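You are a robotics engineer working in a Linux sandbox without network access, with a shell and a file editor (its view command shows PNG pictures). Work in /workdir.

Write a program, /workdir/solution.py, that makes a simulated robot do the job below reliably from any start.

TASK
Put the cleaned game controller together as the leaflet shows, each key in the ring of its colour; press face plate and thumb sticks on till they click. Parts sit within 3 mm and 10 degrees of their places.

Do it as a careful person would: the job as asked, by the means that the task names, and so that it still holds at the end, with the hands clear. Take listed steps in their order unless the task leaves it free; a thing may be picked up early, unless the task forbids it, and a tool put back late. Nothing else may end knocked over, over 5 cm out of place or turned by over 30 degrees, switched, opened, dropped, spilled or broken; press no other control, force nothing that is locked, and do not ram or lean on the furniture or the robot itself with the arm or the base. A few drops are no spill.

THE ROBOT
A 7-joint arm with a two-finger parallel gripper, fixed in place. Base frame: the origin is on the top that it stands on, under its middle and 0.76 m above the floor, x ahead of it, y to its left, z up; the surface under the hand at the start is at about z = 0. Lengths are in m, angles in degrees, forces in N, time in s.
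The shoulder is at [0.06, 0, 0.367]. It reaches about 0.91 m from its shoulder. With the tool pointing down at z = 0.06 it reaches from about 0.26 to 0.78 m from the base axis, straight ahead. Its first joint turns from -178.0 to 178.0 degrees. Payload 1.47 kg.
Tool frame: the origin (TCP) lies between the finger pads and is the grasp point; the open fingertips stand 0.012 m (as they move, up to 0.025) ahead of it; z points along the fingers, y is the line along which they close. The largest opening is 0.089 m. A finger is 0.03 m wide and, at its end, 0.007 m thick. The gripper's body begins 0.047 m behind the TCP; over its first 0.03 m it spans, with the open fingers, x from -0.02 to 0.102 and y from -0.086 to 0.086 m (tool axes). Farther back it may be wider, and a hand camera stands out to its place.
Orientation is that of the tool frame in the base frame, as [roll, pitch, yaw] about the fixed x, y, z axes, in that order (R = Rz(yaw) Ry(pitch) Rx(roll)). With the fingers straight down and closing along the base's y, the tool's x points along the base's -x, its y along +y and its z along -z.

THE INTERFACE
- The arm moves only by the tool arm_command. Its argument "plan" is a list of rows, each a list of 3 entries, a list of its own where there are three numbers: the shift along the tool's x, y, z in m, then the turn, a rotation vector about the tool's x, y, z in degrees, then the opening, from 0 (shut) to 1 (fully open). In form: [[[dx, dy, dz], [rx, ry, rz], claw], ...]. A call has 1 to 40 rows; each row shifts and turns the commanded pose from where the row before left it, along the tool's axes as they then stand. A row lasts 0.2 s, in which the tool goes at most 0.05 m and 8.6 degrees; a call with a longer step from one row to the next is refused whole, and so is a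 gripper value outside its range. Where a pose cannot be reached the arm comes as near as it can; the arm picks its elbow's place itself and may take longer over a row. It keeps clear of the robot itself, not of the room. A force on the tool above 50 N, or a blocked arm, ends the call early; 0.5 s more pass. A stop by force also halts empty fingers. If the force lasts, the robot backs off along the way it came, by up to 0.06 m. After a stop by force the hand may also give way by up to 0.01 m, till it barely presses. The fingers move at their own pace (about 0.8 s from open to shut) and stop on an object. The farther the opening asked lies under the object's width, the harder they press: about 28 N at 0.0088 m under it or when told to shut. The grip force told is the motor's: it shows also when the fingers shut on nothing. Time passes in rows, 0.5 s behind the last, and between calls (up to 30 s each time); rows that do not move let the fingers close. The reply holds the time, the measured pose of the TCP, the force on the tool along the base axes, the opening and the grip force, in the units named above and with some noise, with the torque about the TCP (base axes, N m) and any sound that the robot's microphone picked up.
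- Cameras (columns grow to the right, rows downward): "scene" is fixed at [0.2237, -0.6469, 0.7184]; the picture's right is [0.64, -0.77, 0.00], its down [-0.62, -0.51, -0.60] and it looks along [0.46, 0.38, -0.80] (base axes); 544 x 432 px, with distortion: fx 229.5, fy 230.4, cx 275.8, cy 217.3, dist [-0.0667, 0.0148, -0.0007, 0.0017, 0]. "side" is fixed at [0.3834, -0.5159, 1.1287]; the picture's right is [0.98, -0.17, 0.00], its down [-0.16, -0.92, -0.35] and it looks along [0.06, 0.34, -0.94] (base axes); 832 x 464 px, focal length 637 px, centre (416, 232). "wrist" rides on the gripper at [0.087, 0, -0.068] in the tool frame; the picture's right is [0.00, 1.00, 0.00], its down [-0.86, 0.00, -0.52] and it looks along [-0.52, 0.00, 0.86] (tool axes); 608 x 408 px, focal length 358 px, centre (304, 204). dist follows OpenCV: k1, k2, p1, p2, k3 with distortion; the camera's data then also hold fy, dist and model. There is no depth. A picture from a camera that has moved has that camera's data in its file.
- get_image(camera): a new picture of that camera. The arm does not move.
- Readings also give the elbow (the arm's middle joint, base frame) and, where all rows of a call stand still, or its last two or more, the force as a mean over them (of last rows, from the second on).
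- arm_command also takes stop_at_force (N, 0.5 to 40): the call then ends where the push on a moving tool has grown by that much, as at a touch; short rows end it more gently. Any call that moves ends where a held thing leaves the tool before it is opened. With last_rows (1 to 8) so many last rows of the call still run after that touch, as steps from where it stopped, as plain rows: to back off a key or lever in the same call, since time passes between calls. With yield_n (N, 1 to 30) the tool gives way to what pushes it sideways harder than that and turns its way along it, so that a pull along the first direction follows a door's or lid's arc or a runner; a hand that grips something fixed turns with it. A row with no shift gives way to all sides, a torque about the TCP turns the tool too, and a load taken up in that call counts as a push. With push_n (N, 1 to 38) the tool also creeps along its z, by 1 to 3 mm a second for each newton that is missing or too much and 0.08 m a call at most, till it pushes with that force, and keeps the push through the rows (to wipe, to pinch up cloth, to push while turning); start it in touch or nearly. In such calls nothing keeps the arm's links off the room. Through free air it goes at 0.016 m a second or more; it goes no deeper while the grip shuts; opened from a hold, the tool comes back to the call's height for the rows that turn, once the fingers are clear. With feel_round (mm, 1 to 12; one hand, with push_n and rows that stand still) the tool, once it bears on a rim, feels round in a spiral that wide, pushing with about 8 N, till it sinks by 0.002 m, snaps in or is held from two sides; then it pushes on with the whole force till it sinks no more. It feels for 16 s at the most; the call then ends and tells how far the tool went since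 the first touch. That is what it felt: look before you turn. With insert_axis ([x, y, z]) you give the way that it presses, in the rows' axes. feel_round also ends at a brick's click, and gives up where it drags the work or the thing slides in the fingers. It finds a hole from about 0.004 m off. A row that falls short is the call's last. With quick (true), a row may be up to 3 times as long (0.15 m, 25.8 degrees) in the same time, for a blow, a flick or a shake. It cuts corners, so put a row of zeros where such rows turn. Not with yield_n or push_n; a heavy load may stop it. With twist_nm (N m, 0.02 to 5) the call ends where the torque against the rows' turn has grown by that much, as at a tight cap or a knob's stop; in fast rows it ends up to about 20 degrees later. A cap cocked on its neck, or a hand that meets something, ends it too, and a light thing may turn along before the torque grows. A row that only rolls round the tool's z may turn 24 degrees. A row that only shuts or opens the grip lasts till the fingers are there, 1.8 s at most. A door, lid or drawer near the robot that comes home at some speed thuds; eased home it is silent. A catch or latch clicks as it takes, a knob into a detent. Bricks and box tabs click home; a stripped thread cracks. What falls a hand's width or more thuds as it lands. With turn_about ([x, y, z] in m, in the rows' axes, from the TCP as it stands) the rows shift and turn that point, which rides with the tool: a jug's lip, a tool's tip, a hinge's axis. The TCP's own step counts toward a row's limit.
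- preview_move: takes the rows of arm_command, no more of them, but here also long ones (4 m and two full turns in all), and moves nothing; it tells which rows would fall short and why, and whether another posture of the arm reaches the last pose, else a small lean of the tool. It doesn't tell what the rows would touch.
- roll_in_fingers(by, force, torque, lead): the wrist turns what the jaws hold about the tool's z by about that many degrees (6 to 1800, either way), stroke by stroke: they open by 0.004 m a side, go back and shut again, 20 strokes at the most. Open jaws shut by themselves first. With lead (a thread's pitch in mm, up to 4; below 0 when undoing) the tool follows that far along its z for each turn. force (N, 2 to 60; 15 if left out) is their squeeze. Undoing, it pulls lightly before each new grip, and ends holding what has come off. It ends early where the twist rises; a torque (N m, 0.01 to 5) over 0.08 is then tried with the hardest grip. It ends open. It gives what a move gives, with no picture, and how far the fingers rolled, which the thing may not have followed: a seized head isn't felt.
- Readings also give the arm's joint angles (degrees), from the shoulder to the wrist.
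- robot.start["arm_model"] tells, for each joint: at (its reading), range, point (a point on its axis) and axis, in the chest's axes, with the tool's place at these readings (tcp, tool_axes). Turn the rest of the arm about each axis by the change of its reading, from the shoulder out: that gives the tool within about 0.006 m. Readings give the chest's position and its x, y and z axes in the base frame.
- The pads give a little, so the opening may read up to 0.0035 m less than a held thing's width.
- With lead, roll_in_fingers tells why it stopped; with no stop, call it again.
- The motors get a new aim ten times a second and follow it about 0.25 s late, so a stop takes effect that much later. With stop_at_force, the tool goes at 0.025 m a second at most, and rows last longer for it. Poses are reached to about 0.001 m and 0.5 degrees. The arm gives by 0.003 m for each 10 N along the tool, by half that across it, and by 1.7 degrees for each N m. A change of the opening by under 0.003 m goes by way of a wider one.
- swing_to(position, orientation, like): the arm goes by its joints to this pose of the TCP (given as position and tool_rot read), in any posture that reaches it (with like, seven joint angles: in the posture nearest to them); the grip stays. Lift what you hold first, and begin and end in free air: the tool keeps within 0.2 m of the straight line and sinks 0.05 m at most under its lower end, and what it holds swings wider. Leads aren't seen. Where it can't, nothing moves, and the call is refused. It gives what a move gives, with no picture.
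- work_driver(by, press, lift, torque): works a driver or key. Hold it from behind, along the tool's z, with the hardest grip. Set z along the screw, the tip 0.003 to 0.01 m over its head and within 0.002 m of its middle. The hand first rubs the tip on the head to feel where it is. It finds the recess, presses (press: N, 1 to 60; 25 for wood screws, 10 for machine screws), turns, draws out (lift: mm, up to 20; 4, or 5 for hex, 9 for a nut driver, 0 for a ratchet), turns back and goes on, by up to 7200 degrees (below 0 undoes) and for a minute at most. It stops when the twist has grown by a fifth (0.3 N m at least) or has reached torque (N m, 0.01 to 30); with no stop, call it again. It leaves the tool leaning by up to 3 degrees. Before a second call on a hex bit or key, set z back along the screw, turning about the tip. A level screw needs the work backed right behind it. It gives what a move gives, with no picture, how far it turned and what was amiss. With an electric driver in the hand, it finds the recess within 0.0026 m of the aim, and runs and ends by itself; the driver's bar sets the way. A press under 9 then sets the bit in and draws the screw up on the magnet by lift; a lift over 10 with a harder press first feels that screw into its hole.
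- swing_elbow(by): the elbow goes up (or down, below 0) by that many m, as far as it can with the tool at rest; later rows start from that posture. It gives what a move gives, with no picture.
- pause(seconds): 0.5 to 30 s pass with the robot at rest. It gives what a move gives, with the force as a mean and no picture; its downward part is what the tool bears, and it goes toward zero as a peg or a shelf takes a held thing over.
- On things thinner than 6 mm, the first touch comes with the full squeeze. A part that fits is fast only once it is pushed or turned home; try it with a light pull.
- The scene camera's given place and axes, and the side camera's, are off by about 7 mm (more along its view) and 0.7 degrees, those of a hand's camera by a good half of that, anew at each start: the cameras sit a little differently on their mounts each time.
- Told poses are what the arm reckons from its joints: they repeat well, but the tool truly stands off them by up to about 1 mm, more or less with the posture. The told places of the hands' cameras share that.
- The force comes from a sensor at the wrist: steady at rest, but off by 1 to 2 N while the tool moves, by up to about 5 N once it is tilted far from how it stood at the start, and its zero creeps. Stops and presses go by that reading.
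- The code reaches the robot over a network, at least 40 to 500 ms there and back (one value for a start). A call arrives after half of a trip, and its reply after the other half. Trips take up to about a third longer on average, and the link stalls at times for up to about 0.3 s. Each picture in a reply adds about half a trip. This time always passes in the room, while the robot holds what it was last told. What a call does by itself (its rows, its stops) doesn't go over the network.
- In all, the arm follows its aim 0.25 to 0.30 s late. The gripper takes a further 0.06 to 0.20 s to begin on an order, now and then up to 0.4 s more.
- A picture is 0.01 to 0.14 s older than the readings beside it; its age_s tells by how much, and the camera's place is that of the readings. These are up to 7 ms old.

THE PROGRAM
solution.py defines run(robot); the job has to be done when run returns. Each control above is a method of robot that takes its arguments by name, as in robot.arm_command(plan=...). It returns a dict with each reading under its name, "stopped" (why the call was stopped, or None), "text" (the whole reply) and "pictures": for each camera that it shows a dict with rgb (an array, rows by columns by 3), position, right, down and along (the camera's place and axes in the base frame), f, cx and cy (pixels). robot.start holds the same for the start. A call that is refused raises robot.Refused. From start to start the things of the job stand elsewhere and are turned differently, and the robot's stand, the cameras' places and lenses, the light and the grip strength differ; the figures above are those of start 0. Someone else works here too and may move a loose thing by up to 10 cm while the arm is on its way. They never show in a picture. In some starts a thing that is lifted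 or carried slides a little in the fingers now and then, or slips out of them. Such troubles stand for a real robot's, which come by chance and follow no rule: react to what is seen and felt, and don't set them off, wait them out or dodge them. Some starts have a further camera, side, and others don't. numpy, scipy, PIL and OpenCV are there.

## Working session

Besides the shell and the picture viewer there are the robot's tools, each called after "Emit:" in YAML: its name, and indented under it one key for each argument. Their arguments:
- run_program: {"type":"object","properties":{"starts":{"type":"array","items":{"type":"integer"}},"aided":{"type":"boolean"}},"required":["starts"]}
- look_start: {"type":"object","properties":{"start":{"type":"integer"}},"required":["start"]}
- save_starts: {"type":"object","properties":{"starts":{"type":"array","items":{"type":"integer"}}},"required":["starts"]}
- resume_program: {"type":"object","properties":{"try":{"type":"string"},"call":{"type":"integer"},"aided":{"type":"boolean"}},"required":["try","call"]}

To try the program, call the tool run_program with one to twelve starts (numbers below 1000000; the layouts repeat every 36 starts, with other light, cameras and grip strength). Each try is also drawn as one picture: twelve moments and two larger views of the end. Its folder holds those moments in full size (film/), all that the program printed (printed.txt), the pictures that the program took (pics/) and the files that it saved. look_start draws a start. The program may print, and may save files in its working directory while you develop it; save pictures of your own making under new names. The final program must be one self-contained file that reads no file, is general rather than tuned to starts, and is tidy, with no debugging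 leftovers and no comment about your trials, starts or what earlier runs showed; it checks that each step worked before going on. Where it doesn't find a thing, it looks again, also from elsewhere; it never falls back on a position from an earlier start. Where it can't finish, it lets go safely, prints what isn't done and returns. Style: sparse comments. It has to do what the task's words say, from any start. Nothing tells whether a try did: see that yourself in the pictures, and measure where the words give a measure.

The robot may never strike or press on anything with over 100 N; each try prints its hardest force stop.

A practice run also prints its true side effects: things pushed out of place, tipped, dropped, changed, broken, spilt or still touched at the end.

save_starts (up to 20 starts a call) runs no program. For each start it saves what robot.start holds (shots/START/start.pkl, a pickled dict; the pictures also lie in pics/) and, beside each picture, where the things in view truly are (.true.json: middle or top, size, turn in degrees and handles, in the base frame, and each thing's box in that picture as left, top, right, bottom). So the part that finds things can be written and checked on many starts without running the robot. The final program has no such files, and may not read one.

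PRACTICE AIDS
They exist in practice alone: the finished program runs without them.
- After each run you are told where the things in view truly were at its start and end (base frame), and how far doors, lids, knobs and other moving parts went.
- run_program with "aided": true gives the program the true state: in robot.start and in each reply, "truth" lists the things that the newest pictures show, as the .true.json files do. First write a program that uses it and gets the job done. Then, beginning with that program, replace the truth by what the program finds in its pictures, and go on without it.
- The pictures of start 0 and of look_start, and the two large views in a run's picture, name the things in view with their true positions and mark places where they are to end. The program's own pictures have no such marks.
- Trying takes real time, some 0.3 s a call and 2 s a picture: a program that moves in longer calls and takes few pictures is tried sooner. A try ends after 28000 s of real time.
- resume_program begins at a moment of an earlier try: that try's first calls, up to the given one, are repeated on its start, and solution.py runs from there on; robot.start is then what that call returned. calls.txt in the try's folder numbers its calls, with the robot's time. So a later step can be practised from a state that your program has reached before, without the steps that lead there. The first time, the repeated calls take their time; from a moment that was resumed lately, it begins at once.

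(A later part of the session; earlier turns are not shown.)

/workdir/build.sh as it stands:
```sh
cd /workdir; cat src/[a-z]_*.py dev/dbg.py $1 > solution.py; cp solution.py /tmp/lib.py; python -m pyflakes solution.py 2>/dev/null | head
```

```bash
cd /workdir; cat src/d_parts.py src/e_holds.py
```

```text
# ---------------------------------------------------------------- the loose parts

OVERTURN = pose(turn=(180, 0, 0))


def lathe(*profile):
    return np.vstack([level(circle(radius), z) for radius, z in profile])


def block(a, b, height):
    return np.vstack([level(rectangle(a - 1.2, b - 1.2), 0), prism(rectangle(a, b), 1.2, height)])


class Kind:
    """A sort of part: convex pieces, with the origin moved to their middle.

    `tint` is its colour as log(red / green) and log(blue / green), `period` the turn after which it looks the same
    (0 if round), and `rests` the ways it can lie, each a roll about its axis and then a tilt, upright first.
    A grip is the pose of the patch between the pads, its half sizes along x and z, and the part's width there.
    """

    def __init__(self, name, pieces, tint, contrast, period, rests, grips, top=None):
        self.name, self.tint, self.contrast, self.period = name, np.array(tint), contrast, period
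        self.half = max(p[:, 2].max() for p in pieces) / 2
        self.pieces = [p - self.half * UP for p in pieces]
        self.points = np.vstack(self.pieces)
        self.radius = norm(self.points).max()
        self.solid = np.vstack([skin(cv2.convexHull(np.float32(p[:, :2]))[:, 0], p[:, 2].min(), p[:, 2].max(), 3)
                                for p in self.pieces])
        self.top = None if top is None else along(level(top, self.half), 1.0)
        self.rests = [self.resting(*rest) for rest in rests]
        self.grips = [(nudged(patch, -self.half * UP), *sizes) for patch, *sizes in grips]
        self.likes = np.array([pose(turn=(0, 0, turn)) for turn in range(0, 360, period or 15)])

    def grounded(self, T):
        """The pose, shifted so that the part stands on the origin's level, over it."""
        return nudged(T, -T[:3, 3] - (self.points @ T[2, :3]).min() * UP)

    def resting(self, roll, tilt):
        return self.grounded(pose(turn=(0, tilt, 0)) @ pose(turn=(0, 0, roll)))

    def headings(self, rest):
        return np.arange(0, 360, 15) if abs(rest[2, 2]) < 0.99 else np.arange(0, self.period or 1, 10)

    def edges(self, T, picture):
        """Points of the outline and of the top's rim, with their normals in the picture."""
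        pieces = [apply(T, p) for p in self.pieces]
        hulls = [p[cv2.convexHull(np.float32(picture.project(p)), returnPoints=False)[:, 0]] for p in pieces]
        spacing = 0.7 * picture.f / norm(T[:3, 3] - picture.eye)
        loops = [along(hull, spacing, picture.project(hull)) for hull in hulls]
        if len(hulls) == 2:
            for k, other in enumerate(picture.project(hull) for hull in hulls[::-1]):
                outward = unit(np.roll(other, -1, 0) - other)[:, ::-1] * (1, -1)
                free = ((picture.project(loops[k][0])[:, None] - other) * outward).sum(2).max(1) > -0.05
                loops[k] = loops[k][0][free], loops[k][1][free]
        if self.top and T[:3, 2] @ (picture.eye - apply(T, self.half * UP)) > 0:
            loops.append((apply(T, self.top[0]), self.top[1] @ T[:3, :3].T))
        points, tangents = (np.vstack(x) for x in zip(*loops))
        return points, picture.normals(points, tangents)

    @staticmethod
    def slope(colours):
        return norm(gaussian_filter1d(colours, 2, axis=1, order=1)) / 0.7

    def off_colour(self, tint):
        """How far colours are from this kind's, which glare may pale."""
        palest = 1 if norm(self.tint) < 0.3 else 0.9 if self.tint[1] > 0 else 0.45
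        depth = np.clip(tint @ self.tint / norm(self.tint) ** 2, palest, 1.5)
        return norm(tint - depth[..., None] * self.tint)

    def righted(self, T, pictures):
        """The pose, turned over if the pictures show that the part is the other way up."""
        return T


class Battery(Kind):
    """The battery, whose top is told from its underside by the print."""

    def righted(self, T, pictures):
        grid = np.dstack(np.meshgrid(np.arange(-15, 15, 0.5), np.arange(-7, 7, 0.5), self.half))
        for side in (T, T @ OVERTURN):
            faces = [sample(p.rgb[..., 0], p.project(apply(side, grid))) + 8 for p in pictures
                     if side[:3, 2] @ unit(p.eye - side[:3, 3]) > 0.6]
            ink = [np.percentile(1 - f / cv2.morphologyEx(f, cv2.MORPH_CLOSE, np.ones((7, 7))), 96) for f in faces]
            if ink:
                return side if max(ink) > 0.17 else side @ OVERTURN
        return T


class Plate(Kind):
    """The face plate, which is told by its top alone."""

    edges, slope = PLATE_FACE.edges, staticmethod(Face.slope)


KEYS = [Kind(f"{colour} key", [lathe((4.2, 0), (5.4, 1.2), (5.4, 17.4), (3.6, 19.8), (1.0, 20.5))], tint, contrast, 0,
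             [(0, 0), (0, 90)], [(pose(9.3 * UP), 0, 8.1, 10.8), (pose(10.25 * UP, (90, 0, 0)), 1, 1, 20.5)])
        for colour, tint, contrast in (("blue", (-0.36, 0.5), 0.28), ("red", (0.86, -0.09), 0.5),
                                       ("yellow", (0.17, -1.07), 0.5), ("green", (-0.64, -0.53), 0.5))]
BATTERY = Battery("battery", [block(17.9, 9.9, 13)], (0.41, -0.84), 0.45, 180, [(0, 0), (90, 90), (0, 90)],
                  [(pose(7.1 * UP, 90 * UP), 9.9, 5.9, 35.8), (pose(7.1 * UP), 17.9, 5.9, 19.8)], rectangle(17.9, 9.9))
MOTOR = Kind("motor", [lathe((6.8, 0), (8, 1.2), (8, 11.8), (6.9, 13))], (-0.03, 0), 0.13, 0, [(0, 0), (0, 90)],
             [(pose(6.5 * UP), 0, 5.3, 16), (pose(6.5 * UP, (90, 0, 0)), 4.8, 4.8, 13)], circle(6.9))
CROSS_KEY = Kind("cross key", [block(13.2, 4.45, 20), block(4.45, 13.2, 20)], (-0.04, 0.1), 0.24, 90,
                 [(0, 0), (0, 90), (45, 90)],
                 [(pose(10.6 * UP), 4.45, 9.4, 26.4), (pose(10.6 * UP, 45 * UP), 6.2, 9.4, 25)], plus(13.2, 4.45))
STICK = Kind("thumb stick", [lathe((4.55, 0), (4.55, 17)), lathe((9.4, 17), (9.4, 24.2), (8.8, 24.9))], (-0.04, 0.1),
             0.24, 0, [(0, 0), (0, 90), (0, 74.5), (0, 180)], [(pose(20.6 * UP), 0, 3.6, 18.8), (pose(6 * UP), 0, 6, 9.1)])
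PLATE = Plate("face plate", [prism(OUTLINE, 0, PLATE_THICK)], (0, 0.01), 0, 360, [(0, 0)],
              [(pose((0, 13.5, 4.5), turn * UP), 12, 4.5, 58.2) for turn in (0, 180)])
PLATE.solid = skin(OUTLINE, -PLATE.half, PLATE.half, 3)
KINDS = [*KEYS, BATTERY, MOTOR, CROSS_KEY, STICK]


class Part:
    def __init__(self, kind, T, share, sure=False):
        self.kind, self.pose, self.share, self.sure = kind, T, share, sure
        self.centre = T[:3, 3]
        self.pieces = [apply(T, p) for p in kind.pieces]


def tint_of(rgb, white):
    logs = np.log(rgb + 8) - np.log(white + 8)
    return logs[..., ::2] - logs[..., 1:2]


def standing_out(picture, bench, covers):
    """How much each pixel differs from the bare rack, mat or bench top; nothing where these are covered."""
    size = picture.f / picture.eye[2]
    smooth = cv2.GaussianBlur(picture.rgb, (0, 0), 0.7 * size)
    rack, mat = (picture.mask([apply(bench, skin(*box, 30))]) for box in ((RACK, 0, RACK_TOP), (MAT, -MAT_TOP, 0)))
    holes = picture.mask([apply(bench, level(circle(6, c), RACK_TOP)) for c in RACK_HOLES])
    searched = ~picture.fingers & ~picture.mask(covers, 2) & (apply(inv(bench), picture.ground(0))[..., 1] > BENCH_FRONT)
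    contrast = np.ones(mat.shape)
    for surface in (rack & ~holes, mat & (holes | ~rack), ~mat):
        if (surface & searched).any():
            alone = np.where((surface & searched)[..., None], smooth, np.median(smooth[surface & searched], 0))
            around = np.float32(cv2.medianBlur(np.uint8(alone), 2 * int(32 * size) + 1))
            shade = np.abs(np.log((smooth[..., 1] + 8) / (around[..., 1] + 8)))
            differs = norm(tint_of(smooth, around)) + 0.3 * shade.clip(0, 0.5)
            contrast = np.where(cv2.dilate(np.uint8(surface), np.ones((5, 5))), np.minimum(contrast, differs), contrast)
    return contrast * searched


def spots(picture, contrast):
    """The middles of the patches that stand out and have edges on several sides."""
    size = picture.f / picture.eye[2]
    contrast = cv2.morphologyEx(np.float32(contrast), cv2.MORPH_OPEN, np.ones((int(4 * size),) * 2))
    contrast = cv2.GaussianBlur(contrast, (0, 0), 3 * size)
    edged = cv2.GaussianBlur(norm(picture.field), (0, 0), 7 * size) - norm(cv2.GaussianBlur(picture.field, (0, 0), 7 * size))
    peaks = (contrast == cv2.dilate(contrast, np.ones((int(12 * size),) * 2))) & (contrast > 0.06) & (edged > 0.05)
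    return np.argwhere(peaks)[:, ::-1]


def doubled(normals):
    return np.c_[normals[:, 0] ** 2 - normals[:, 1] ** 2, 2 * normals.prod(1)]


def guesses(kind, rests, picture, pixel, floor, white):
    """For each rest, the pose near a pixel that best matches the picture's edges and colours."""
    cell = picture.f / norm(picture.on_level(pixel, floor) - picture.eye)
    reach, half = int(10 + 0.5 * kind.radius), int(1.4 * kind.radius)
    steps = np.arange(-half - reach, half + reach + 1) * cell
    patch = sample(cv2.blur(picture.rgb, (int(cell / 2) * 2 + 1,) * 2), np.dstack(np.meshgrid(steps, steps)) + pixel)
    scene = np.float32(np.dstack([edge_field(patch), np.exp(-(kind.off_colour(tint_of(patch, white)) / 0.17) ** 2)]))
    for rest in rests:
        z, best = floor + rest[2, 3], []
        for heading in kind.headings(rest):
            T = nudged(rest, picture.on_level(pixel, z) - rest[:3, 3], (0, 0, heading))
            points, normals = kind.edges(T, picture)
            cells = np.round((picture.project(points) - pixel) / cell + half).astype(np.int32).clip(0, 2 * half)
            inside = cv2.fillConvexPoly(np.zeros((2 * half + 1,) * 2, np.float32), cv2.convexHull(cells), 1)
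            stencil = inside[..., None] * np.float32([0, 0, 0.5]) / inside.sum()
            np.add.at(stencil[..., :2], (cells[:, 1], cells[:, 0]), doubled(normals) / len(cells))
            _, match, _, at = cv2.minMaxLoc(cv2.matchTemplate(scene, stencil, cv2.TM_CCORR))
            middle = picture.on_level(pixel + (np.array(at) - reach) * cell, z)
            best.append((match, kind, rest, nudged(T, middle - T[:3, 3])))
        yield max(best, key=lambda b: b[0])


def support(kind, T, pictures):
    """How well the pictures' edges bear out a part's outline, up to 1."""
    votes = []
    for picture in pictures:
        points, normals = kind.edges(T, picture)
        pixels = picture.project(points)
        seen = picture.shows(pixels)
        if seen.mean() > 0.4:
            votes += list((sample(picture.field, pixels[None, seen])[0] * doubled(normals[seen])).sum(1))
    return np.mean(votes or [0])


def likeness(kind, T, pictures, white):
    """How well the pictures bear out a part's outline and colour, up to 1."""
    insides = [picture.mask([apply(T, 0.9 * p) for p in kind.pieces]) & (picture.contrast > 0) for picture in pictures]
    colours = np.vstack([picture.rgb[inside] for picture, inside in zip(pictures, insides)])
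    if len(colours) < 30 or kind.off_colour(np.median(tint_of(colours, white), 0)) > 0.21:
        return 0.0
    contrast = np.median(np.concatenate([picture.contrast[inside] for picture, inside in zip(pictures, insides)]))
    return support(kind, T, pictures) * min(1, contrast / kind.contrast) ** 2


def footings(kind, rest, T, eye, pictures, bench):
    """Fits a part seen from the eye at T: on each level near it, and leaning from one level to the other."""
    ring = level(circle(15, n=12), 0)
    levels = ground_at(bench, T[:3, 3] + ring)
    doubt = 0.06 * (rest is not kind.rests[0])

    def at(floor):
        return nudged(T, (T[:3, 3] - eye) * (floor + rest[2, 3] - T[2, 3]) / (T[2, 3] - eye[2]))

    for floor in np.unique(levels):
        fitted = fit(kind, at(floor), pictures, (3, 3, 0.4, 0.2, 0.2, 10))[0]
        if ground_at(bench, fitted[:3, 3] + ring / 6).max() == floor:
            yield fitted, doubt
    if np.ptp(levels):
        uphill = unit((levels - levels.mean()) @ ring)
        fitted = fit(kind, nudged(at(levels.min() + 3), turn=16 * np.cross(uphill, UP)), pictures, (3, 3, 2, 6, 6, 10))[0]
        if abs(lean_of(fitted) - lean_of(rest)) > 6:
            yield fitted, doubt + 0.04


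def recognise(pictures, bench, white, covers, wanted=lambda point: True, known=()):
    """The parts that the pictures show, the surest first; those known from before have a head start."""
    found, tried = [], []
    for picture in pictures:
        picture.contrast = standing_out(picture, bench, covers)
    for part in known:
        fitted = fit(part.kind, part.pose, pictures, (3, 3, 0.4, 0.2, 0.2, 10))[0]
        found.append(Part(part.kind, fitted, likeness(part.kind, fitted, pictures, white) + 0.03))
    for picture in pictures:
        smooth = cv2.blur(picture.rgb, (5, 5))
        for pixel in spots(picture, picture.contrast):
            point, tint = picture.on_level(pixel, 14), tint_of(smooth[pixel[1], pixel[0]], white)
            options = [guess for kind in KINDS if wanted(point) and kind.off_colour(tint) < 0.28
                       for guess in guesses(kind, kind.rests, picture, pixel, ground_at(bench, point), white)]
            for match, kind, rest, T in options:
                if match < 0.45 or any(r is rest and norm(offset(U, T)[:3]) < 1.5 for r, U in tried) \
                        or likeness(kind, T, [picture], white) < 0.15:
                    continue
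                tried.append((rest, T))
                found += [Part(kind, fitted, likeness(kind, fitted, pictures, white) - doubt)
                          for fitted, doubt in footings(kind, rest, T, picture.eye, pictures, bench)]
    parts, taken = [], False
    for part in sorted((p for p in found if p.share > 0.25), key=lambda p: -p.share):
        area = np.array([picture.mask(part.pieces) for picture in pictures])
        if (area & taken).sum() < 0.4 * area.sum():
            parts.append(part)
            taken = taken | area
    return parts


def changes(picture, earlier, z, region):
    """The points at height z within a region where the picture differs from an earlier one, the plainest first."""
    size, ground = picture.f / (picture.eye[2] - z), picture.ground(z)
    now, then = (np.log(cv2.GaussianBlur(rgb, (0, 0), 1) + 15) for rgb in (picture.rgb, sample(earlier.rgb, earlier.project(ground))))
    searched = picture.mask([region]) & ~picture.fingers & ~earlier.fingers
    differs = now - then - np.median((now - then)[searched], 0)
    differs = (norm(differs - differs.mean(2, keepdims=True)) + 0.5 * np.abs(differs.mean(2))) * searched
    differs = cv2.morphologyEx(np.float32(differs), cv2.MORPH_OPEN, np.ones((int(3.5 * size),) * 2))
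    differs = cv2.GaussianBlur(differs, (0, 0), 4 * size)
    peaks = (differs == cv2.dilate(differs, np.ones((int(24 * size),) * 2))) & (differs > 0.05)
    note("changes", np.sort(differs[peaks])[::-1] * 100)
    return ground[peaks][np.argsort(-differs[peaks])]


def tumbled(kind, pictures, point, white):
    """The likeliest pose of a part that lies anyhow near a point."""
    rests = [kind.resting(roll, tilt) for tilt in range(0, 181 if kind is STICK or kind in KEYS else 91, 18)
             for roll in np.arange(0, (kind.period if tilt else 0) or 1, 22.5)]
    found = []
    for picture in pictures:
        options = guesses(kind, rests, picture, picture.project(point), point[2] - 6, white)
        for *_, T in sorted(options, key=lambda option: -option[0])[:6]:
            depths = [nudged(T, step * unit(T[:3, 3] - picture.eye)) for step in range(-16, 17, 2)]
            T = fit(kind, max(depths, key=lambda U: support(kind, U, pictures)), pictures, (3, 3, 3, 12, 12, 12))[0]
            found.append(Part(kind, kind.righted(T, pictures), likeness(kind, T, pictures, white), True))
    return max(found, key=lambda part: part.share)


# ---------------------------------------------------------------- choosing a hold

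WIDE_GAP, NARROW_GAP = 10.0, 5.0  # how much wider than the part the fingers open
STRAIGHT_HOLDS = (0, 8, -8, 16, -16), (0, 2, -2, 6, -6, 10.5, -10.5)  # pitches, and places across the pads
ANY_HOLDS = range(-180, 180, 5), tuple(np.arange(-15, 16, 1.5))

# `tool` is the tool's pose in the part's frame and `span` tells how much of the part the pads cover;
# `source` and `goal` are the part's poses at both ends of the carry, turned to suit the hold.
Plan = collections.namedtuple("Plan", "tool width span source goal cost")


@functools.cache
class Holds:
    """The holds that share a grip and a pitch, and differ by shifts of the tool."""

    def __init__(self, kind, grip, pitch, asides):
        patch, across, high, self.width = kind.grips[grip]
        turn = tool_pose((0, 0, 0), 0, pitch)
        self.tool = patch @ turn @ pose(-tip_reach(self.width) * UP)
        aside, deep = np.array(list(itertools.product(asides, range(-8, 13)))).T[..., None]
        x, z = np.meshgrid(np.linspace(-across, across, 9), np.linspace(-high, high, 33))
        x, _, z = apply(inv(turn), np.c_[x.ravel(), np.zeros(x.size), z.ravel()]).T
        covered = (np.abs(x + aside) < 13.8) & (z < deep - 1.7) & (z > deep - 24)
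        spans = sum(share * (np.where(covered, v, -99).max(1) - np.where(covered, v, 99).min(1))
                    for v, share in ((x, 0.25), (z, 1)))
        body = apply(inv(patch @ turn), kind.solid)
        x, _, z = body[np.abs(body[:, 1]) > self.width / 2 + 1.5].T
        usable = (spans > 1.5) & ~((np.abs(x + aside) < 17) & (z < deep + 1.5)).any(1)
        self.shifts, self.spans = np.c_[-aside, 0 * aside, deep][usable], spans[usable]
        self.doubts = 60 / self.spans + 0.15 * np.abs(aside[usable, 0]) + 0.05 * abs(pitch)


def workable(tool):
    """Whether the hand can work at this tilt and roll."""
    tilt = np.degrees(np.arctan2(tool[..., 2, 0], -tool[..., 2, 2]))
    return (tilt > -37) & (tilt < 67) & (np.abs(tool[..., 2, 1]) < 0.38)


class Carry:
    """The ways to take up a part from its pose and bring it to a goal."""

    def __init__(self, arm, kind, start, holds, room):
        self.arm, self.kind, self.starts, self.room = arm, kind, start @ kind.likes, room
        families = (Holds(kind, grip, pitch, holds[1]) for grip in range(len(kind.grips)) for pitch in holds[0])
        self.families = [f for f in families if len(f.spans) and workable(self.starts @ f.tool).any()]
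        self.pickups, self.strains = functools.cache(self.pickups), {}

    def costs(self, holds, T, room, gap, open_to):
        """What it costs to work with each of the holds at the part's pose T, of those that are still open to choice."""
        tool, costs = T @ holds.tool, np.full(len(open_to), np.inf)

        def clearances(rise, gap, which):
            boxes = np.vstack([hand_boxes(holds.width + gap), finger_boxes(holds.width)])
            return room.clearances(nudged(tool, rise * UP), boxes, holds.shifts[which])

        costs[open_to] = 80 * (-clearances(-1, NARROW_GAP, open_to)).clip(0)
        for failed in room.shunned:
            if norm(offset(failed, tool)[3:]) < 25:
                costs[norm(apply(tool, holds.shifts) - failed[:3, 3]) < 5] = np.inf
        free = costs < 105
        if free.any():
            place = tuple(np.round(np.r_[tool[:3, 3] / 40, tool[:3, 1:3].ravel() * 8]))
            if place not in self.strains:
                self.strains[place] = min(strain(postures_for(self.arm, tool, room)[:1]), default=np.inf)
            costs[free] += (1.5 * (4 - clearances(4, gap, free)).clip(0) ** 2 + 12 * abs(tool[2, 1])
                            + max(self.strains[place] / 3, self.strains[place] - 15))
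        return np.where(free, costs, np.inf)

    def pickups(self, holds):
        """For each of the holds, the least cost of taking the part, and the turn of the part that gives it."""
        starts = self.starts[workable(self.starts @ holds.tool)]
        costs = np.array([self.costs(holds, T, self.room, WIDE_GAP, holds.spans > 0) for T in starts])
        return costs.min(0) + holds.doubts, starts[costs.argmin(0)]

    def to(self, goals, room):
        """The best plan that ends at one of the goals, each a pose and its cost, or None."""
        ends = np.array([T @ self.kind.likes for T, _ in goals]).reshape(-1, 4, 4)
        extras = np.repeat([cost for _, cost in goals], len(self.kind.likes))
        least, plan = 1000.0, None
        for holds in sorted(self.families, key=lambda holds: holds.doubts.min()):
            suited = workable(ends @ holds.tool)
            for goal, extra in sorted(zip(ends[suited], extras[suited]), key=lambda end: end[1]):
                if holds.doubts.min() + extra > least - 1:
                    break
                costs, sources = self.pickups(holds)
                open_to = costs + extra < least - 1
                if not open_to.any():
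                    break
                costs = costs + extra + self.costs(holds, goal, room, NARROW_GAP, open_to)
                k = costs.argmin()
                if costs[k] < least:
                    least = costs[k]
                    plan = Plan(holds.tool @ pose(holds.shifts[k]), holds.width, holds.spans[k], sources[k], goal, least)
        return plan
```

```bash
cd /workdir; sed -n 1,330p src/f_job.py
```

```text
# ---------------------------------------------------------------- the job

SURVEY = [(190, 40), (240, -170), (20, -170), (-140, 10)]
WIDER_SURVEY = [(140, 0), (340, -150), (120, -240), (-90, -130), (-230, 40), (-80, 120), (120, 200), (420, -230)]
PLATE_STAGES = [(-182, 0), (60, -170), (200, -170)]
STAGES = [(0, -68), (130, 0), (170, 0), (0, 85), (80, -160), (180, -160),
          *((x, -94) for x in (-90, -30, 30, 80, 140, 200))]  # at the mat's edge a finger can dip below the part
AIMS = [(0, 0), (0, 0), (1.3, 0), (-1.3, 0), (0, 1.2), (0, -1.2)]
SLIDES = sorted(itertools.product((0, -1.5, 1.5), repeat=3), key=norm)


class Seat:
    """A part's place in the shell, with the heights of its foot where it enters, is let go and is home."""

    def __init__(self, kind, spot, entry, release, home, hidden_to):
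        self.kind, self.spot, self.entry, self.release, self.home = kind, spot, entry, release, home
        self.clicks, self.slope = kind in (PLATE, STICK), kind.slope
        self.sunk = hidden_to - home - kind.half

    def at(self, foot):
        return pose((*self.spot, foot + self.kind.half))

    def edges(self, T, picture):
        """The part's edges that stand clear of the seat."""
        points, normals = self.kind.edges(T, picture)
        showing = apply(inv(T), points)[:, 2] > self.sunk + 2
        return points[showing], normals[showing]

    def has_caught(self, part, shell):
        error = min((offset(shell @ self.at(self.home) @ like, part.pose) for like in self.kind.likes), key=norm)
        return part.kind is self.kind and norm(error[:2]) < 2.5 and norm(error[3:]) < 12 and error[2] < self.entry - self.home - 2

    def is_filled(self, shell, picture, white):
        home = shell @ self.at(self.home)
        seen = fit(self, home, [picture], (1, 1, 0.1, 0.1, 0.1, 2), (3, 2, 1.5, 1.5))[0]
        error = offset(home, seen)
        showing = picture.mask([apply(seen, np.maximum(p, (-np.inf, -np.inf, self.sunk))) for p in self.kind.pieces])
        off_colour = self.kind.off_colour(tint_of(np.median(picture.rgb[showing], 0), white)) if showing.any() else 1
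        note("sits", self.kind.name, error[[0, 1, 5]], support(self, seen, [picture]), off_colour)
        return norm(error[:3]) < 1.7 and abs(error[5]) < 7 and support(self, seen, [picture]) > 0.36 and off_colour < 0.25


def seats_for(ring_tints):
    """The seats in the leaflet's order, each key in the ring of its colour."""
    keys = min(itertools.permutations(KEYS), key=lambda keys: sum(map(Kind.off_colour, keys, ring_tints)))
    return [Seat(BATTERY, BAY, BOARD, 8.0, 4.2, BOARD), *(Seat(MOTOR, well, BOARD, 12.0, 4.3, BOARD) for well in WELLS),
            Seat(CROSS_KEY, CROSS, 17.6, BOARD, BOARD, 17.6),
            *(Seat(key, ring, 17.7, BOARD, BOARD, 17.7) for key, ring in zip(keys, RINGS)),
            Seat(PLATE, (0, 0), 32.5, RIM, RIM, RIM),
            *(Seat(STICK, post, 31.0, 17.4, 17.4, RIM + PLATE_THICK) for post in POSTS)]


class Load:
    """The part in the fingers, with its pose in the tool's frame and where it was taken."""

    def __init__(self, kind, width, held, source):
        self.kind, self.width, self.held, self.source = kind, width, held, source
        points = apply(held, kind.points)
        self.boxes = [np.c_[points.min(0), points.max(0)].ravel()]


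class Job:
    def __init__(self, robot):
        self.robot, self.arm = robot, Arm(robot)
        self.mount = CAMERA_MOUNT
        self.bench = self.shell = self.white = self.overview = self.load = self.lost = None
        self.seats, self.filled, self.done, self.loose, self.failed_grasps = [], [], [], [], []
        self.clicks_before = self.searches = 0

    # ------------------------------------------------------------ getting about

    def seated(self):
        return [Part(seat.kind, self.shell @ seat.at(seat.home), 1.0) for seat in self.filled]

    def closed(self):
        return any(seat.kind is PLATE for seat in self.filled)

    def safe_height(self):
        """The height that clears any loose part, and the posts or the sticks on them."""
        return 57.0 if self.closed() else 39.0

    def room(self, without=None, floor=0.0):
        things = [(apply(self.shell, SHELL_SOLID), 0.3)]
        things += [(apply(p.pose, p.kind.solid), 0.7) for p in self.seated()]
        things += [(apply(p.pose, p.kind.solid), 1.5) for p in self.loose if p is not without]
        return Room(self.bench, things, floor, self.failed_grasps)

    def load_boxes(self):
        return self.load.boxes if self.load else []

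    def above(self, tool):
        """The tool raised till the hand and its load are at the height for travel."""
        boxes = np.vstack([hand_boxes(self.arm.opening), *self.load_boxes()])
        return nudged(tool, max(0, self.safe_height() + 10 - apply(tool, corners(boxes))[:, 2].min()) * UP)

    def rise(self):
        low, high = nudged(self.arm.tool, 14 * UP), self.above(self.arm.tool)
        self.arm.follow(line(self.arm.tool, low, 4) + line(low, high, 12) * int(high[2, 3] > low[2, 3]))

    def travel(self, goal):
        room = self.room(floor=self.safe_height())
        for posture, wide in itertools.product(postures_for(self.arm, goal, room)[:12:4], (False, True)):
            path = route(self.arm, posture, room, self.load_boxes(), wide)
            try:
                for joints in path or ():
                    self.arm.swing(joints)
            except self.robot.Refused:
                note("refused", self.arm.joints, joints, wide)
                continue
            if path:
                return
            note("no route", self.arm.joints, posture, wide)
        raise NoWay("no clear way for the hand")

    def easiest(self, options, room):
        """Of the (cost, pose) options, cheapest first, the pose that is best once the posture counts too."""
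        least, best = np.inf, None
        for cost, T in options:
            if cost >= least:
                break
            for joints in postures_for(self.arm, T, room)[:1]:
                cost += max(0, strain(joints) - 10) + 0.05 * abs(joints[6] - self.arm.joints[6])
                least, best = (cost, T) if cost < least else (least, best)
        if best is None:
            raise NoWay("no free pose for the hand")
        return best

    # ------------------------------------------------------------ looking

    def picture(self):
        data = self.robot.get_image(camera="wrist")["pictures"]["wrist"]
        return Picture(data, self.arm.tool, self.arm.opening, self.mount)

    def look(self, target, distance, heading=None, tilt=OVERHEAD, unlike=()):
        """Takes a picture of the target from the free pose nearest to the wished one, and unlike other pictures."""
        room = self.room(floor=self.safe_height())
        wish = heading_of(self.arm.tool) if heading is None else heading

        def options():
            ways = itertools.product(range(-180, 180, 20), (0, 15, 30, 45, -15), (0, 40))
            for cost, turn, lean, extra in sorted((abs(t) * (0.2 if heading is None else 2) + 2 * abs(l) + e, t, l, e)
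                                                  for t, l, e in ways if tilt - l > -25):
                T = tool_pose((0, 0, 0), wish + turn, tilt - lean)
                T = nudged(T, target - apply(T @ self.mount, (0, 0, distance + extra)))
                eye = (T @ self.mount)[:3, 3]
                if (all(norm(unit(eye - target) - unit(p.eye - target)) > 0.4 for p in unlike)
                        and room.large.query(np.linspace(eye, target, 12)[:-2])[0].min() > 14
                        and min(room.clearance(T, FULL_OPEN), room.clearance(T, 15) + 5) > 10):
                    yield cost, T

        self.travel(self.easiest(options(), room))
        if self.arm.asked < FULL_OPEN:
            self.arm.grip(FULL_OPEN)
        return self.picture()

    def find_bench(self):
        pictures = list(self.robot.start["pictures"].values())
        for last_joint in (None, 0, 120, -120):
            if last_joint is not None:
                self.arm.swing(np.r_[self.arm.joints[:6], last_joint])
                pictures += self.robot.get_image(camera="wrist")["pictures"].values()
            mat, match = find_mat(pictures)
            if match > 0.2:
                self.bench = self.shell = mat @ pose((0, -6, 0))
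                return
        raise Trouble("the mat is not in sight")

    def find_shell(self):
        for spot in ((0, 0), (60, -60), (-80, -20), (150, 0)):
            picture = self.look(apply(self.bench, (*spot, 0)), 280, tilt=20)
            guesses = [nudged(T, -RIM * UP) for T in find_drawing(picture, SHELL_DRAWING, MAT_TOP + RIM)]
            shell, share = best_fit(SHELL, guesses, [picture], (9, 9, 6, 0.5, 0.5, 4))
            if share > 0.5:
                self.shell = pose(shell[:3, 3] * (1, 1, 0) + MAT_TOP * UP, (0, 0, bearing(shell[:3, 0])))
                return
        raise Trouble("the shell is not in sight")

    def calibrate(self):
        """Finds how the camera sits on the hand, and the rings' colours, from views of the shell all round."""
        turns = [(70, 230, OVERHEAD), (80, 160, 0), (150, 160, 0), (220, 160, 0), (290, 160, 0), (290, 190, 25)]
        views, colours = [], []
        loops = [(RIM_POINTS + INNER_RIM) / 2] + [circle(6.7, ring) for ring in RINGS]
        for turn, distance, tilt in turns if self.arm.joints[6] > 0 else turns[::-1]:
            picture = self.look(apply(self.shell, RIM * UP), distance, azimuth(self.shell) + turn, tilt)
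            guesses = [nudged(T, -RIM * UP) for T in find_drawing(picture, SHELL_DRAWING, MAT_TOP + RIM)]
            seen, share = best_fit(SHELL, guesses, [picture], (20, 20, 20, 5, 5, 5), (8, 6, 4, 3, 2, 1.5, 1.5))
            if share > 0.6:
                views.append((picture.tool, inv(seen) @ picture.camera))
                colours.append([picture.colours(apply(seen, level(loop, RIM))) for loop in loops])
        if len(views) < 4:
            raise Trouble("the shell is not seen well enough to calibrate the camera")

        def unpack(x):
            return CAMERA_MOUNT @ pose(x[:3], x[3:6]), nudged(self.shell, x[6:9], (0, 0, x[9]))

        def misfit(x):
            mount, shell = unpack(x)
            errors = [offset(tool @ mount, shell @ camera) / np.repeat([0.3, 0.1], 3) for tool, camera in views]
            return np.concatenate(errors + [x[:3] / 5, x[3:6], [x[8] / 0.7]])

        self.mount, self.shell = unpack(least_squares(misfit, np.zeros(10), loss="soft_l1").x)
        self.white, *rings = (np.median(np.vstack(samples), 0) for samples in zip(*colours))
        self.bench, self.seats = self.shell, seats_for(tint_of(np.array(rings), self.white))
        note("rings", [s.kind.off_colour(t) * 100 for s, t in zip(self.seats[4:], tint_of(np.array(rings), self.white))])

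    def follow_shell(self, picture):
        """Notes how the shell has slid in its jig; once the plate is on, that is what shows."""
        closed = self.closed()
        face, lift = (PLATE, pose((RIM + PLATE.half) * UP)) if closed else (SHELL, np.eye(4))
        hide = [q for p in self.seated() if p.kind is STICK or not closed for q in p.pieces]
        if self.load:
            hide += [apply(picture.tool @ self.load.held, p) for p in self.load.kind.pieces]
        level_shell = nudged(self.shell, (self.bench[2, 3] - self.shell[2, 3]) * UP)
        starts = [level_shell @ lift @ pose((x, y, 0), (0, 0, turn)) for x, y, turn in SLIDES]
        T, share = best_fit(face, starts, [picture], (2, 2, 0.4, 0.001, 0.001, 2), (4, 3, 2, 1.5, 1.5), hide)
        note("shell", offset(self.bench, T @ inv(lift))[[0, 1, 2, 5]], share)
        if share > 0.65:
            self.shell = T @ inv(lift)
        return share > 0.65

    def plate_in(self, picture):
        """The face plate in a picture, whether flat on the mat or askew on something, or None."""
        guesses = [nudged(T, -PLATE.half * UP) for T in find_drawing(picture, PLATE_DRAWING, MAT_TOP + PLATE_THICK)]
        T, share = best_fit(PLATE, guesses, [picture], (9, 9, 0.5, 0.3, 0.3, 4), (6, 4, 3, 2, 1.5, 1.5))
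        if share < 0.85:
            guesses = [nudged(T, -PLATE.half * UP) @ pose(turn=(*lean, 0))
                       for z in (25, 42) for T in find_drawing(picture, PLATE_DRAWING, z)[:4]
                       for lean in ((0, 0), (0, 9), (0, -9), (12, 0), (-12, 0))]
            askew = best_fit(PLATE, guesses, [picture], (15, 15, 15, 9, 9, 9), (12, 9, 6, 4, 3, 2, 1.5, 1.5))
            T, share = askew if askew[1] > share + 0.05 else (T, share)
        face = picture.colours(apply(T, PLATE.solid[PLATE.solid[:, 2] == PLATE.half]))
        note("plate", offset(self.bench, T), share)
        if share > 0.55 and PLATE.off_colour(tint_of(np.median(face, 0), self.white)) < 0.25:
            return Part(PLATE, T, share)

    def find_plate(self):
        self.loose = [p for p in self.loose if p.kind is not PLATE]
        for spot in (PLATE_STAGES[0], (-60, 0), (-220, 70), (-170, -100), (-290, 0), (-100, 100), (40, -130)):
            plate = self.plate_in(self.look(apply(self.bench, (*spot, 0)), 240, tilt=25))
            if plate:
                self.loose.append(plate)
                return plate
        raise Trouble("the face plate is not in sight")

    def covers(self):
        plates = [p for p in self.loose if p.kind is PLATE]
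        return ([apply(self.bench, q) for q in (*FURNISHINGS, *JIG, SCALE)] + [apply(self.shell, prism(OUTLINE, 0, RIM))]
                + ROBOT_BASE + [q for p in self.seated() + plates for q in p.pieces])

    def survey(self, spot):
        """Notes the parts round a spot; each failed search shifts and turns the view."""
        aside = 35 * toward(137 * self.searches) * bool(self.searches)
        heading = azimuth(self.bench) + 180 + 100 * self.searches if self.searches else None
        picture = self.look(apply(self.bench, (*spot, 0)) + aside, 300, heading)
        for part in recognise([picture], self.bench, self.white, self.covers()):
            twins = [p for p in self.loose if norm(p.centre - part.centre) < 12 and p.kind is not PLATE]
            if all(not p.sure and p.share < part.share for p in twins):
                self.loose = [p for p in self.loose if p not in twins] + [part]

    def inspect(self, point):
        """Looks closely from two sides, notes what lies round the point and gives the parts that are sure."""
        pictures = [self.look(point, 150, tilt=25)]
        pictures.append(self.look(point, 140, tilt=-5, unlike=pictures))
        known = [p for p in self.loose if p.sure and p.kind is not PLATE and norm((p.centre - point)[:2]) < 45]
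        found = recognise(pictures, self.bench, self.white, self.covers(), lambda p: norm((p - point)[:2]) < 65, known)
        found = [Part(p.kind, p.kind.righted(p.pose, pictures), p.share) for p in found]
        for part in found:
            part.sure = part.share > (0.29 if self.searches else 0.36)
        self.loose = [p for p in self.loose if p.kind is PLATE or norm((p.centre - point)[:2]) > 45
                      and all(norm(p.centre - q.centre) > 12 for q in found)] + found
        return [p for p in found if p.sure]

    def locate(self, kind):
        if kind is PLATE:
            return self.find_plate()
        here = apply(inv(self.bench), self.arm.tool[:3, 3])[:2]
        for spot in [None, tuple(here)] + sorted(SURVEY, key=lambda spot: norm(spot - here)) + WIDER_SURVEY:
            if spot:
                self.survey(spot)
            for lead in sorted((p for p in self.loose if p.kind is kind), key=lambda p: -p.share):
                found = [p for p in self.inspect(lead.centre) if p.kind is kind]
                if found:
                    self.searches = 0
                    return min(found, key=lambda p: norm(p.centre - lead.centre))
        self.searches += 1
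        raise Trouble(f"no {kind.name} is in sight")

    def look_over_shell(self):
        return self.look(apply(self.shell, RIM * UP), 240)

    def find_fallen(self, kind):
        """Looks for a lost part on the shell, where that differs from how it last looked."""
        self.arm.grip(FULL_OPEN)
        self.travel(self.overview.tool)
        picture, z = self.picture(), MAT_TOP + RIM + PLATE_THICK * self.closed()
        if kind is PLATE:
            return self.plate_in(picture)
        for point in changes(picture, self.overview, z, apply(self.shell, prism(rectangle(100, 65), 0, 30)))[:3]:
            pictures = [self.look(point, 150, tilt=25)]
            for _ in range(2):
                pictures.append(self.look(point, 150, tilt=0, unlike=pictures))
            part = tumbled(kind, pictures, point, self.white)
            note("fallen", kind.name, apply(inv(self.bench), part.centre), lean_of(part.pose), part.share)
            if part.share > 0.42:
                self.follow_shell(pictures[0])
                return part

    def sits(self, seat):
        """Looks, from up to three sides, whether the seat's part is home."""
        pictures = []
        for _ in range(3):
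            pictures.append(self.look(apply(self.shell, (*seat.spot, RIM)), 170 if seat.kind is PLATE else 150,
                                      tilt=0, unlike=pictures))
            self.follow_shell(pictures[-1])
            if seat.is_filled(self.shell, pictures[-1], self.white):
                return True
        return False

    # ------------------------------------------------------------ handling

    def pick(self, part, plan):
        arm, kind, source = self.arm, part.kind, plan.source
        roomy = self.room(part).clearance(source @ plan.tool, plan.width + WIDE_GAP) > 0.5
        self.failed_grasps.append(source @ plan.tool)
        arm.grip(plan.width + (WIDE_GAP if roomy else NARROW_GAP))
        self.travel(self.above(source @ plan.tool))
        self.loose.remove(part)
        picture = self.picture()
```

```bash
cd /workdir; sed -n 330,600p src/f_job.py; cat dev/drop.py dev/dbg.py
```

```text
        picture = self.picture()
        seen, share = fit(kind, source, [picture], (2, 2, 0.05, 0.05, 0.05, 3 if kind.period else 0.05))
        note("hover", offset(source, seen)[[0, 1, 5]], share, support(kind, seen, [picture]))
        if support(kind, seen, [picture]) < 0.2 or norm(offset(source, seen)[:3]) > 3:
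            raise Trouble(f"the {kind.name} is no longer where it was seen")
        self.loose.append(part)
        grasp = seen @ plan.tool
        near = nudged(grasp, 22 * UP)
        if arm.follow(line(arm.tool, near, 5) + line(near, nudged(grasp, -0.5 * UP), 2), stop_at_force=5):
            if arm.tool[2, 3] > grasp[2, 3] + np.clip(0.25 * plan.span, 1, 2.5):
                raise Trouble(f"the fingers met something beside the {kind.name}")
        elif arm.tool[2, 3] > grasp[2, 3] + 0.6:
            arm.straight(grasp, 0.5, stop_at_force=4)
        arm.grip(max(0, plan.width - 9))
        note("gripped", arm.opening, offset(grasp, arm.tool)[:3])
        if not -3.5 < arm.opening - plan.width < 2.5:
            raise Trouble(f"the fingers missed the {kind.name}")
        held = inv(plan.tool)
        self.load = Load(kind, plan.width, nudged(held, offset(held, inv(arm.tool) @ seen)[:3] * (1, 0, 1)), seen)
        self.loose.remove(part)
        self.failed_grasps = []
        self.rise()

    def let_go(self):
        self.arm.grip(max(self.arm.opening, self.load.width if self.load else 0) + NARROW_GAP)
        self.load = None
        self.rise()

    def stages(self, kind):
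        """Free places to set a part down, each with a cost, the best first."""
        taken = cKDTree(np.vstack([(0, 0, 0)] + [apply(p.pose, p.kind.solid) for p in self.loose]))
        stages = []
        for spot in apply(self.bench, level(np.array(PLATE_STAGES if kind is PLATE else STAGES), 0)):
            stage = pose((*spot[:2], ground_at(self.bench, spot)), bearing(self.bench[:3, 0]) * UP)
            free = taken.query(apply(stage @ kind.rests[0], kind.solid))[0].min()
            if free > 10:
                cramped = max(0, 30 - free) + 0.1 * max(0, 400 - norm(spot))
                stages.append((stage, cramped + 0.02 * norm(spot - self.shell[:3, 3])))
        return sorted(stages, key=lambda option: option[1])

    def set_down(self, goal):
        tool = goal @ inv(self.load.held)
        self.travel(self.above(tool))
        near = nudged(tool, 10 * UP)
        self.arm.follow(line(self.arm.tool, near, 4) + line(near, nudged(tool, -6 * UP), 1), stop_at_force=4)
        self.loose.append(Part(self.load.kind, goal, 1.0, True))
        self.let_go()

    def restage(self, part):
        """Stands a part up at a free place, or else lays it there so that it can be stood up later."""
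        kind, room, stages = part.kind, self.room(part), self.stages(part.kind)
        carry = Carry(self.arm, kind, part.pose, ANY_HOLDS, room)
        upright = [(stage @ kind.rests[0], cost) for stage, cost in stages]
        plan = carry.to(upright, room)
        least = plan.cost if plan else np.inf
        sides = [rest for rest in kind.rests if 45 < lean_of(rest) < 135 and lean_of(part.pose) > 45]
        for tries, (turn, (stage, cost)) in enumerate(itertools.product((-90, 180, -135, -45, 135, 0, 90), stages[:3])):
            if not sides or least < 120 + 20 * tries:
                break
            between = stage @ pose(turn=turn * UP) @ sides[0]
            onward = [goal for goal in upright if norm(offset(goal[0], between)[:3]) > 45]
            first = carry.to([(between, cost)], room)
            second = first and Carry(self.arm, kind, between, ANY_HOLDS, room).to(onward, room)
            if second and first.cost + second.cost < least:
                least, plan = first.cost + second.cost, first
        anyhow = [(stage @ pose(turn=turn * UP) @ kind.grounded(inv(self.bench) @ part.pose), cost)
                  for stage, cost in stages[:3] for turn in range(0, 360, 180 if kind is PLATE else 45)]
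        if least > 200:
            plan = min(filter(None, (plan, carry.to(anyhow, room))), key=lambda plan: plan.cost, default=None)
        if plan:
            note("restage", kind.name, lean_of(part.pose), lean_of(plan.goal), inv(plan.tool)[:3, 3], plan.span,
                 apply(inv(self.bench), plan.goal[:3, 3]), plan.cost, least)
            self.pick(part, plan)
            self.set_down(plan.goal)
        self.failed_grasps = []
        return plan is not None

    def insert(self, seat, local):
        """Lowers the load into its seat; where it lands on the edge, circles a little, then looks and aims anew."""
        arm, load = self.arm, self.load
        gripped = load.held
        inside = max(seat.entry - 3.5, seat.release + 0.5) if seat.kind is not PLATE else seat.entry - 8

        def foot():
            return apply(inv(self.shell) @ arm.tool @ load.held, -load.kind.half * UP)[2]

        self.travel(self.above(self.shell @ local @ inv(load.held)))
        for aim in AIMS:
            picture = self.picture()
            # One view cannot tell a slide along the fingers from one across them, so both count as the latter.
            starts = [arm.tool @ nudged(gripped, (slide, 0, 0)) for slide in (0, 3, -3, 6, -6)]
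            seen, share = best_fit(load.kind, starts, [picture], (0.7, 0.1, 0.3, 0.1, 2, 0.1), (6, 4, 3, 2, 1.5, 1.5),
                                   (), arm.tool[:3, :3])
            slid = offset(gripped, inv(arm.tool) @ seen)
            note("in hand", slid[[0, 2, 4]], share)
            if share > 0.4:
                load.held = inv(arm.tool) @ seen
            if share <= 0.4 or norm(slid[:3]) > 2.5 or norm(slid[3:]) > 7:
                raise Trouble(f"the {load.kind.name} has slid in the fingers")
            self.follow_shell(picture)
            tool = self.shell @ local @ inv(load.held) @ pose((*aim, 0))
            arm.straight(nudged(tool, (seat.entry + 4 - seat.release) * UP), 5, stop_at_force=5)
            arm.straight(nudged(tool, -3 * UP), 1, stop_at_force=4)
            note("down", offset(tool, arm.tool)[:2] @ tool[:2, :2], foot(), inside)
            for radius in (0.7, 1.2):
                if foot() > inside:
                    middle = nudged(tool, (arm.tool[2, 3] - tool[2, 3]) * UP)
                    arm.push(4, [nudged(middle, radius * toward(a)) for a in range(0, 361, 45)] + [middle] * 3)
                    note("circled", offset(tool, arm.tool)[:2] @ tool[:2, :2], foot())
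            if foot() <= inside or arm.clicks > self.clicks_before:
                return
            self.rise()
        raise Trouble(f"the {load.kind.name} does not go into its place")

    def press_home(self, forces):
        """Pushes down ever harder till something clicks."""
        clicks = self.arm.clicks
        for force in forces:
            self.arm.push(force, [self.arm.tool] * 10)
            note("push", force, self.arm.tool[2, 3], self.arm.reply.get("heard"), self.arm.reply["contact_force"])
            if self.arm.clicks > clicks:
                break

    def press(self, seat, forces):
        """Presses on the seat's part with shut fingers."""
        spot = (0, 25) if seat.kind is PLATE else seat.spot
        top = apply(self.shell, (*spot, seat.home + 2 * seat.kind.half))
        room = self.room()
        poses = [tool_pose(top, heading) @ pose((aside, 0, -tip_reach(0) - 2))
                 for heading in range(0, 360, 15) for aside in (0, 8, -8)]
        gaps = [min(room.clearance(T, 0), 3) for T in poses]
        tool = self.easiest(sorted(((-20 * gap + norm((T[:3, 3] - top)[:2]), T) for gap, T in zip(gaps, poses) if gap > 0),
                                   key=lambda option: option[0]), room)
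        self.arm.grip(0)
        if self.arm.opening > 3:
            raise Trouble("something is between the fingers")
        self.travel(self.above(nudged(tool, 12 * UP)))
        self.arm.straight(nudged(tool, -5 * UP), 1.5, stop_at_force=4)
        self.press_home(forces)
        self.rise()

    def recover(self):
        """Gets the hand up and empty; a load goes to a free place, or else back where it was taken."""
        load = self.load
        if not load or self.arm.opening < load.width - 4:
            self.load, self.lost = None, load.kind if load else self.lost
            return self.let_go()
        self.rise()
        room = self.room()
        for stage, _ in self.stages(load.kind):
            tools = [stage @ load.kind.rests[0] @ like @ inv(load.held) for like in load.kind.likes]
            free = [(0, T) for T in tools if workable(T) and room.clearance(nudged(T, 2 * UP), load.width + NARROW_GAP) > 1.5]
            with contextlib.suppress(NoWay):
                return self.set_down(self.easiest(free, room) @ load.held)
        self.set_down(load.source)

    def clear_shell(self):
        """Takes a lost part off the shell, unless it has dropped into a seat of its own."""
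        self.loose = [p for p in self.loose if p.kind is not self.lost or norm(p.centre - self.shell[:3, 3]) > 120]
        part = self.find_fallen(self.lost)
        if part:
            seats = [s for s in self.seats if s not in self.filled and s.has_caught(part, self.shell)]
            self.filled += seats
            self.loose += [] if seats else [part]
            if not seats and not self.restage(part):
                raise Trouble(f"the fingers cannot get at the {part.kind.name} on the shell")
        self.lost = None

    def fetch(self, seat):
        """Takes up a part for the seat, after moving it or its neighbours if need be; gives its pose in the shell."""
        kind = seat.kind
        for moved in range(5):
            part = self.locate(kind)
            note("found", kind.name, apply(inv(self.bench), part.centre), lean_of(part.pose), part.share)
            carry = Carry(self.arm, kind, part.pose, STRAIGHT_HOLDS, self.room(part))
            plan = lean_of(part.pose) < 3 and carry.to([(self.shell @ seat.at(seat.release), 0)], self.room())
            if plan and (plan.cost < 70 or moved):
                note("hold", inv(plan.tool)[:3, 3], lean_of(plan.tool) - 180, plan.width, plan.span, plan.cost)
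                self.pick(part, plan)
                return inv(self.shell) @ plan.goal
            neighbours = [p for p in self.loose if p is not part and norm(p.centre - part.centre) < kind.radius + 45]
            if not self.restage(part) and not any(self.restage(p) for p in neighbours) and not plan:
                break
        raise Trouble(f"the fingers cannot get at the {kind.name}")

    def fill(self, seat):
        def silent():
            return seat.clicks and seat not in self.done and self.arm.clicks == self.clicks_before

        if self.lost:
            self.clear_shell()
        if seat not in self.filled:
            local, self.clicks_before = self.fetch(seat), self.arm.clicks
            self.insert(seat, local)
            self.filled.append(seat)
            if silent():
                with contextlib.suppress(Trouble):
                    self.press_home((7, 11, 15))
            self.let_go()
        if silent():
            self.press(seat, (15, 20, 25))
        if not self.sits(seat):
            self.press(seat, (18 if seat.clicks else 8,))
            if not self.sits(seat):
                self.filled.remove(seat)
                self.lost = seat.kind
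                self.done = [other for other in self.done if other is not seat]
                raise Trouble(f"the {seat.kind.name} is not in its place")
        if silent():
            print(f"The {seat.kind.name} looks home, but no click was heard.")
        self.done.append(seat)
        self.overview = self.look_over_shell()

    def review(self, seats):
        """Looks over the seats again and sees to any that is in doubt."""
        picture = self.look(apply(self.shell, RIM * UP), 210, tilt=10)
        self.follow_shell(picture)
        for seat in [seat for seat in seats if not seat.is_filled(self.shell, picture, self.white)]:
            self.persist(self.fill, seat)

    def persist(self, step, *details):
        """Does a step, and again after any trouble."""
        for attempt in range(8):
            try:
                if attempt:
                    self.recover()
                return step(*details)
            except (Trouble, self.robot.Refused) as trouble:
                note("TROUBLE", trouble)
                reason = trouble
        raise GivenUp(reason)

    def prepare(self):
        self.find_bench()
        self.find_shell()
        self.calibrate()
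        self.overview = self.look_over_shell()
        self.find_plate()
        for spot in SURVEY[::-1]:
            self.survey(spot)

    def assemble(self):
        self.persist(self.prepare)
        for stage in (self.seats[:-3], self.seats[-3:]):
            for seat in stage:
                self.persist(self.fill, seat)
            self.persist(self.review, stage)
        self.persist(self.look_over_shell)

    def give_up(self, reason):
        with contextlib.suppress(Trouble, self.robot.Refused):
            self.recover()
        with contextlib.suppress(Trouble, self.robot.Refused):
            self.let_go()
        missing = [seat.kind.name for seat in self.seats if seat not in self.done]
        print(f"Stopped: {reason}. Not in place: {', '.join(missing) or 'nothing' if self.seats else 'all parts'}.")


def run(robot):
    job = Job(robot)
    try:
        job.assemble()
    except GivenUp as reason:
        job.give_up(reason)

_insert=Job.insert; _rng=np.random.default_rng(int(time.time())%100000); _dropped=collections.Counter()
def _ins(self,seat,local):
    if _dropped[id(seat)]<1:
        _dropped[id(seat)]+=1
        goal=self.above(self.shell@local@inv(self.load.held)); d=(self.arm.tool[:3,3]-goal[:3,3])*(1,1,0)
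        self.travel(nudged(goal,unit(d)*min(norm(d),_rng.uniform(4,90 if seat.kind is PLATE else 45)),(0,0,_rng.uniform(-12,12))))
        self.arm.grip(self.load.width+12); self.arm.grip(max(0,self.load.width-9))
        raise Trouble('dropped '+seat.kind.name)
    return _insert(self,seat,local)
Job.insert=_ins


# ================= development harness
import pickle,time,traceback
_J=[]; LOG=[]; SEATS=seats_for([k.tint for k in KEYS])
def note(*a):
    f=lambda x: np.array2string(np.asarray(x,float),precision=1,suppress_small=True,floatmode='fixed').replace('  ',' ') if isinstance(x,(np.ndarray,list)) else '%.2f'%x if isinstance(x,float) else str(x)
    line_=' '.join(map(f,a)); open('notes.txt','a').write('%4.0f p%d %s\n'%(_J[0].arm.reply['time'],len(LOG)-1,line_))
    if a[0]=='TROUBLE': print(line_[8:70])
_run,_init,_pic,_fill=run,Job.__init__,Job.picture,Job.fill
def _i(self,robot): _init(self,robot); _J.append(self)
def _state(j):
    ks=KINDS+[PLATE]
    return dict(mount=j.mount,shell=j.shell,bench=j.bench,white=j.white,filled=[j.seats.index(s) for s in j.filled],loose=[(ks.index(p.kind),p.pose,p.share,p.sure) for p in j.loose],
      load=j.load and (ks.index(j.load.kind),j.load.width,j.load.held,j.load.source),time=j.arm.reply['time'],asked=j.arm.asked)
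def _restore(j,s):
    ks=KINDS+[PLATE]; j.mount,j.shell,j.bench,j.white=s['mount'],s['shell'],s['bench'],s['white']; j.seats=SEATS; j.filled=[SEATS[i] for i in s['filled']]; j.done=list(j.filled); j.loose=[]
    for k,T,sh,sure in s['loose']: j.loose.append(Part(ks[k],T,sh)); j.loose[-1].sure=sure
    j.load=s['load'] and Load(ks[s['load'][0]],*(s['load'][1:]+(None,))[:3])
def _p(self):
    rep=self.robot.get_image(camera='wrist'); data=rep['pictures']['wrist']
    if 'heard' in rep['text']: note('image reply',rep['text'][:200])
    LOG.append(dict(png=cv2.imencode('.png',np.uint8(data['rgb']))[1],data={k:v for k,v in data.items() if k!='rgb'},tool=self.arm.tool,opening=self.arm.opening,joints=self.arm.joints,state=_state(self),truth=rep.get('truth')))
    return Picture(data,self.arm.tool,self.arm.opening,self.mount)
Job.__init__,Job.picture=_i,_p
_read=Arm.read
def _r(self,reply):
    _read(self,reply)
    if _J and 'contact_force' in reply:
        j=_J[0]; B=inv(j.bench) if j.bench is not None else np.eye(4)
        open('moves.txt','a').write('%6.1f %s t%.0f w%.1f F%s %s %s\n'%(reply['time'],np.round(apply(B,self.tool[:3,3]),1),np.degrees(np.arctan2(self.tool[2,0],-self.tool[2,2])),self.opening,np.round(B[:3,:3]@reply['contact_force'],1),reply.get('heard') or '',(reply.get('stopped') or '')[:50]))
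    return reply
Arm.read=_r
def run(robot):
    t=time.process_time()
    try: _run(robot)
    except Exception: print(traceback.format_exc()[-900:])
    finally:
        j=_J[0]; print('filled',len(j.filled),'clicks',j.arm.clicks,'cpu',round(time.process_time()-t))
        pickle.dump(LOG,open('log.pkl','wb'))
```

```bash
cd /workdir; sh build.sh dev/drop.py; tail -12 solution.py | head -3
```

```text
        pickle.dump(LOG,open('log.pkl','wb'))

_insert=Job.insert; _rng=np.random.default_rng(int(time.time())%100000); _dropped=collections.Counter()
```

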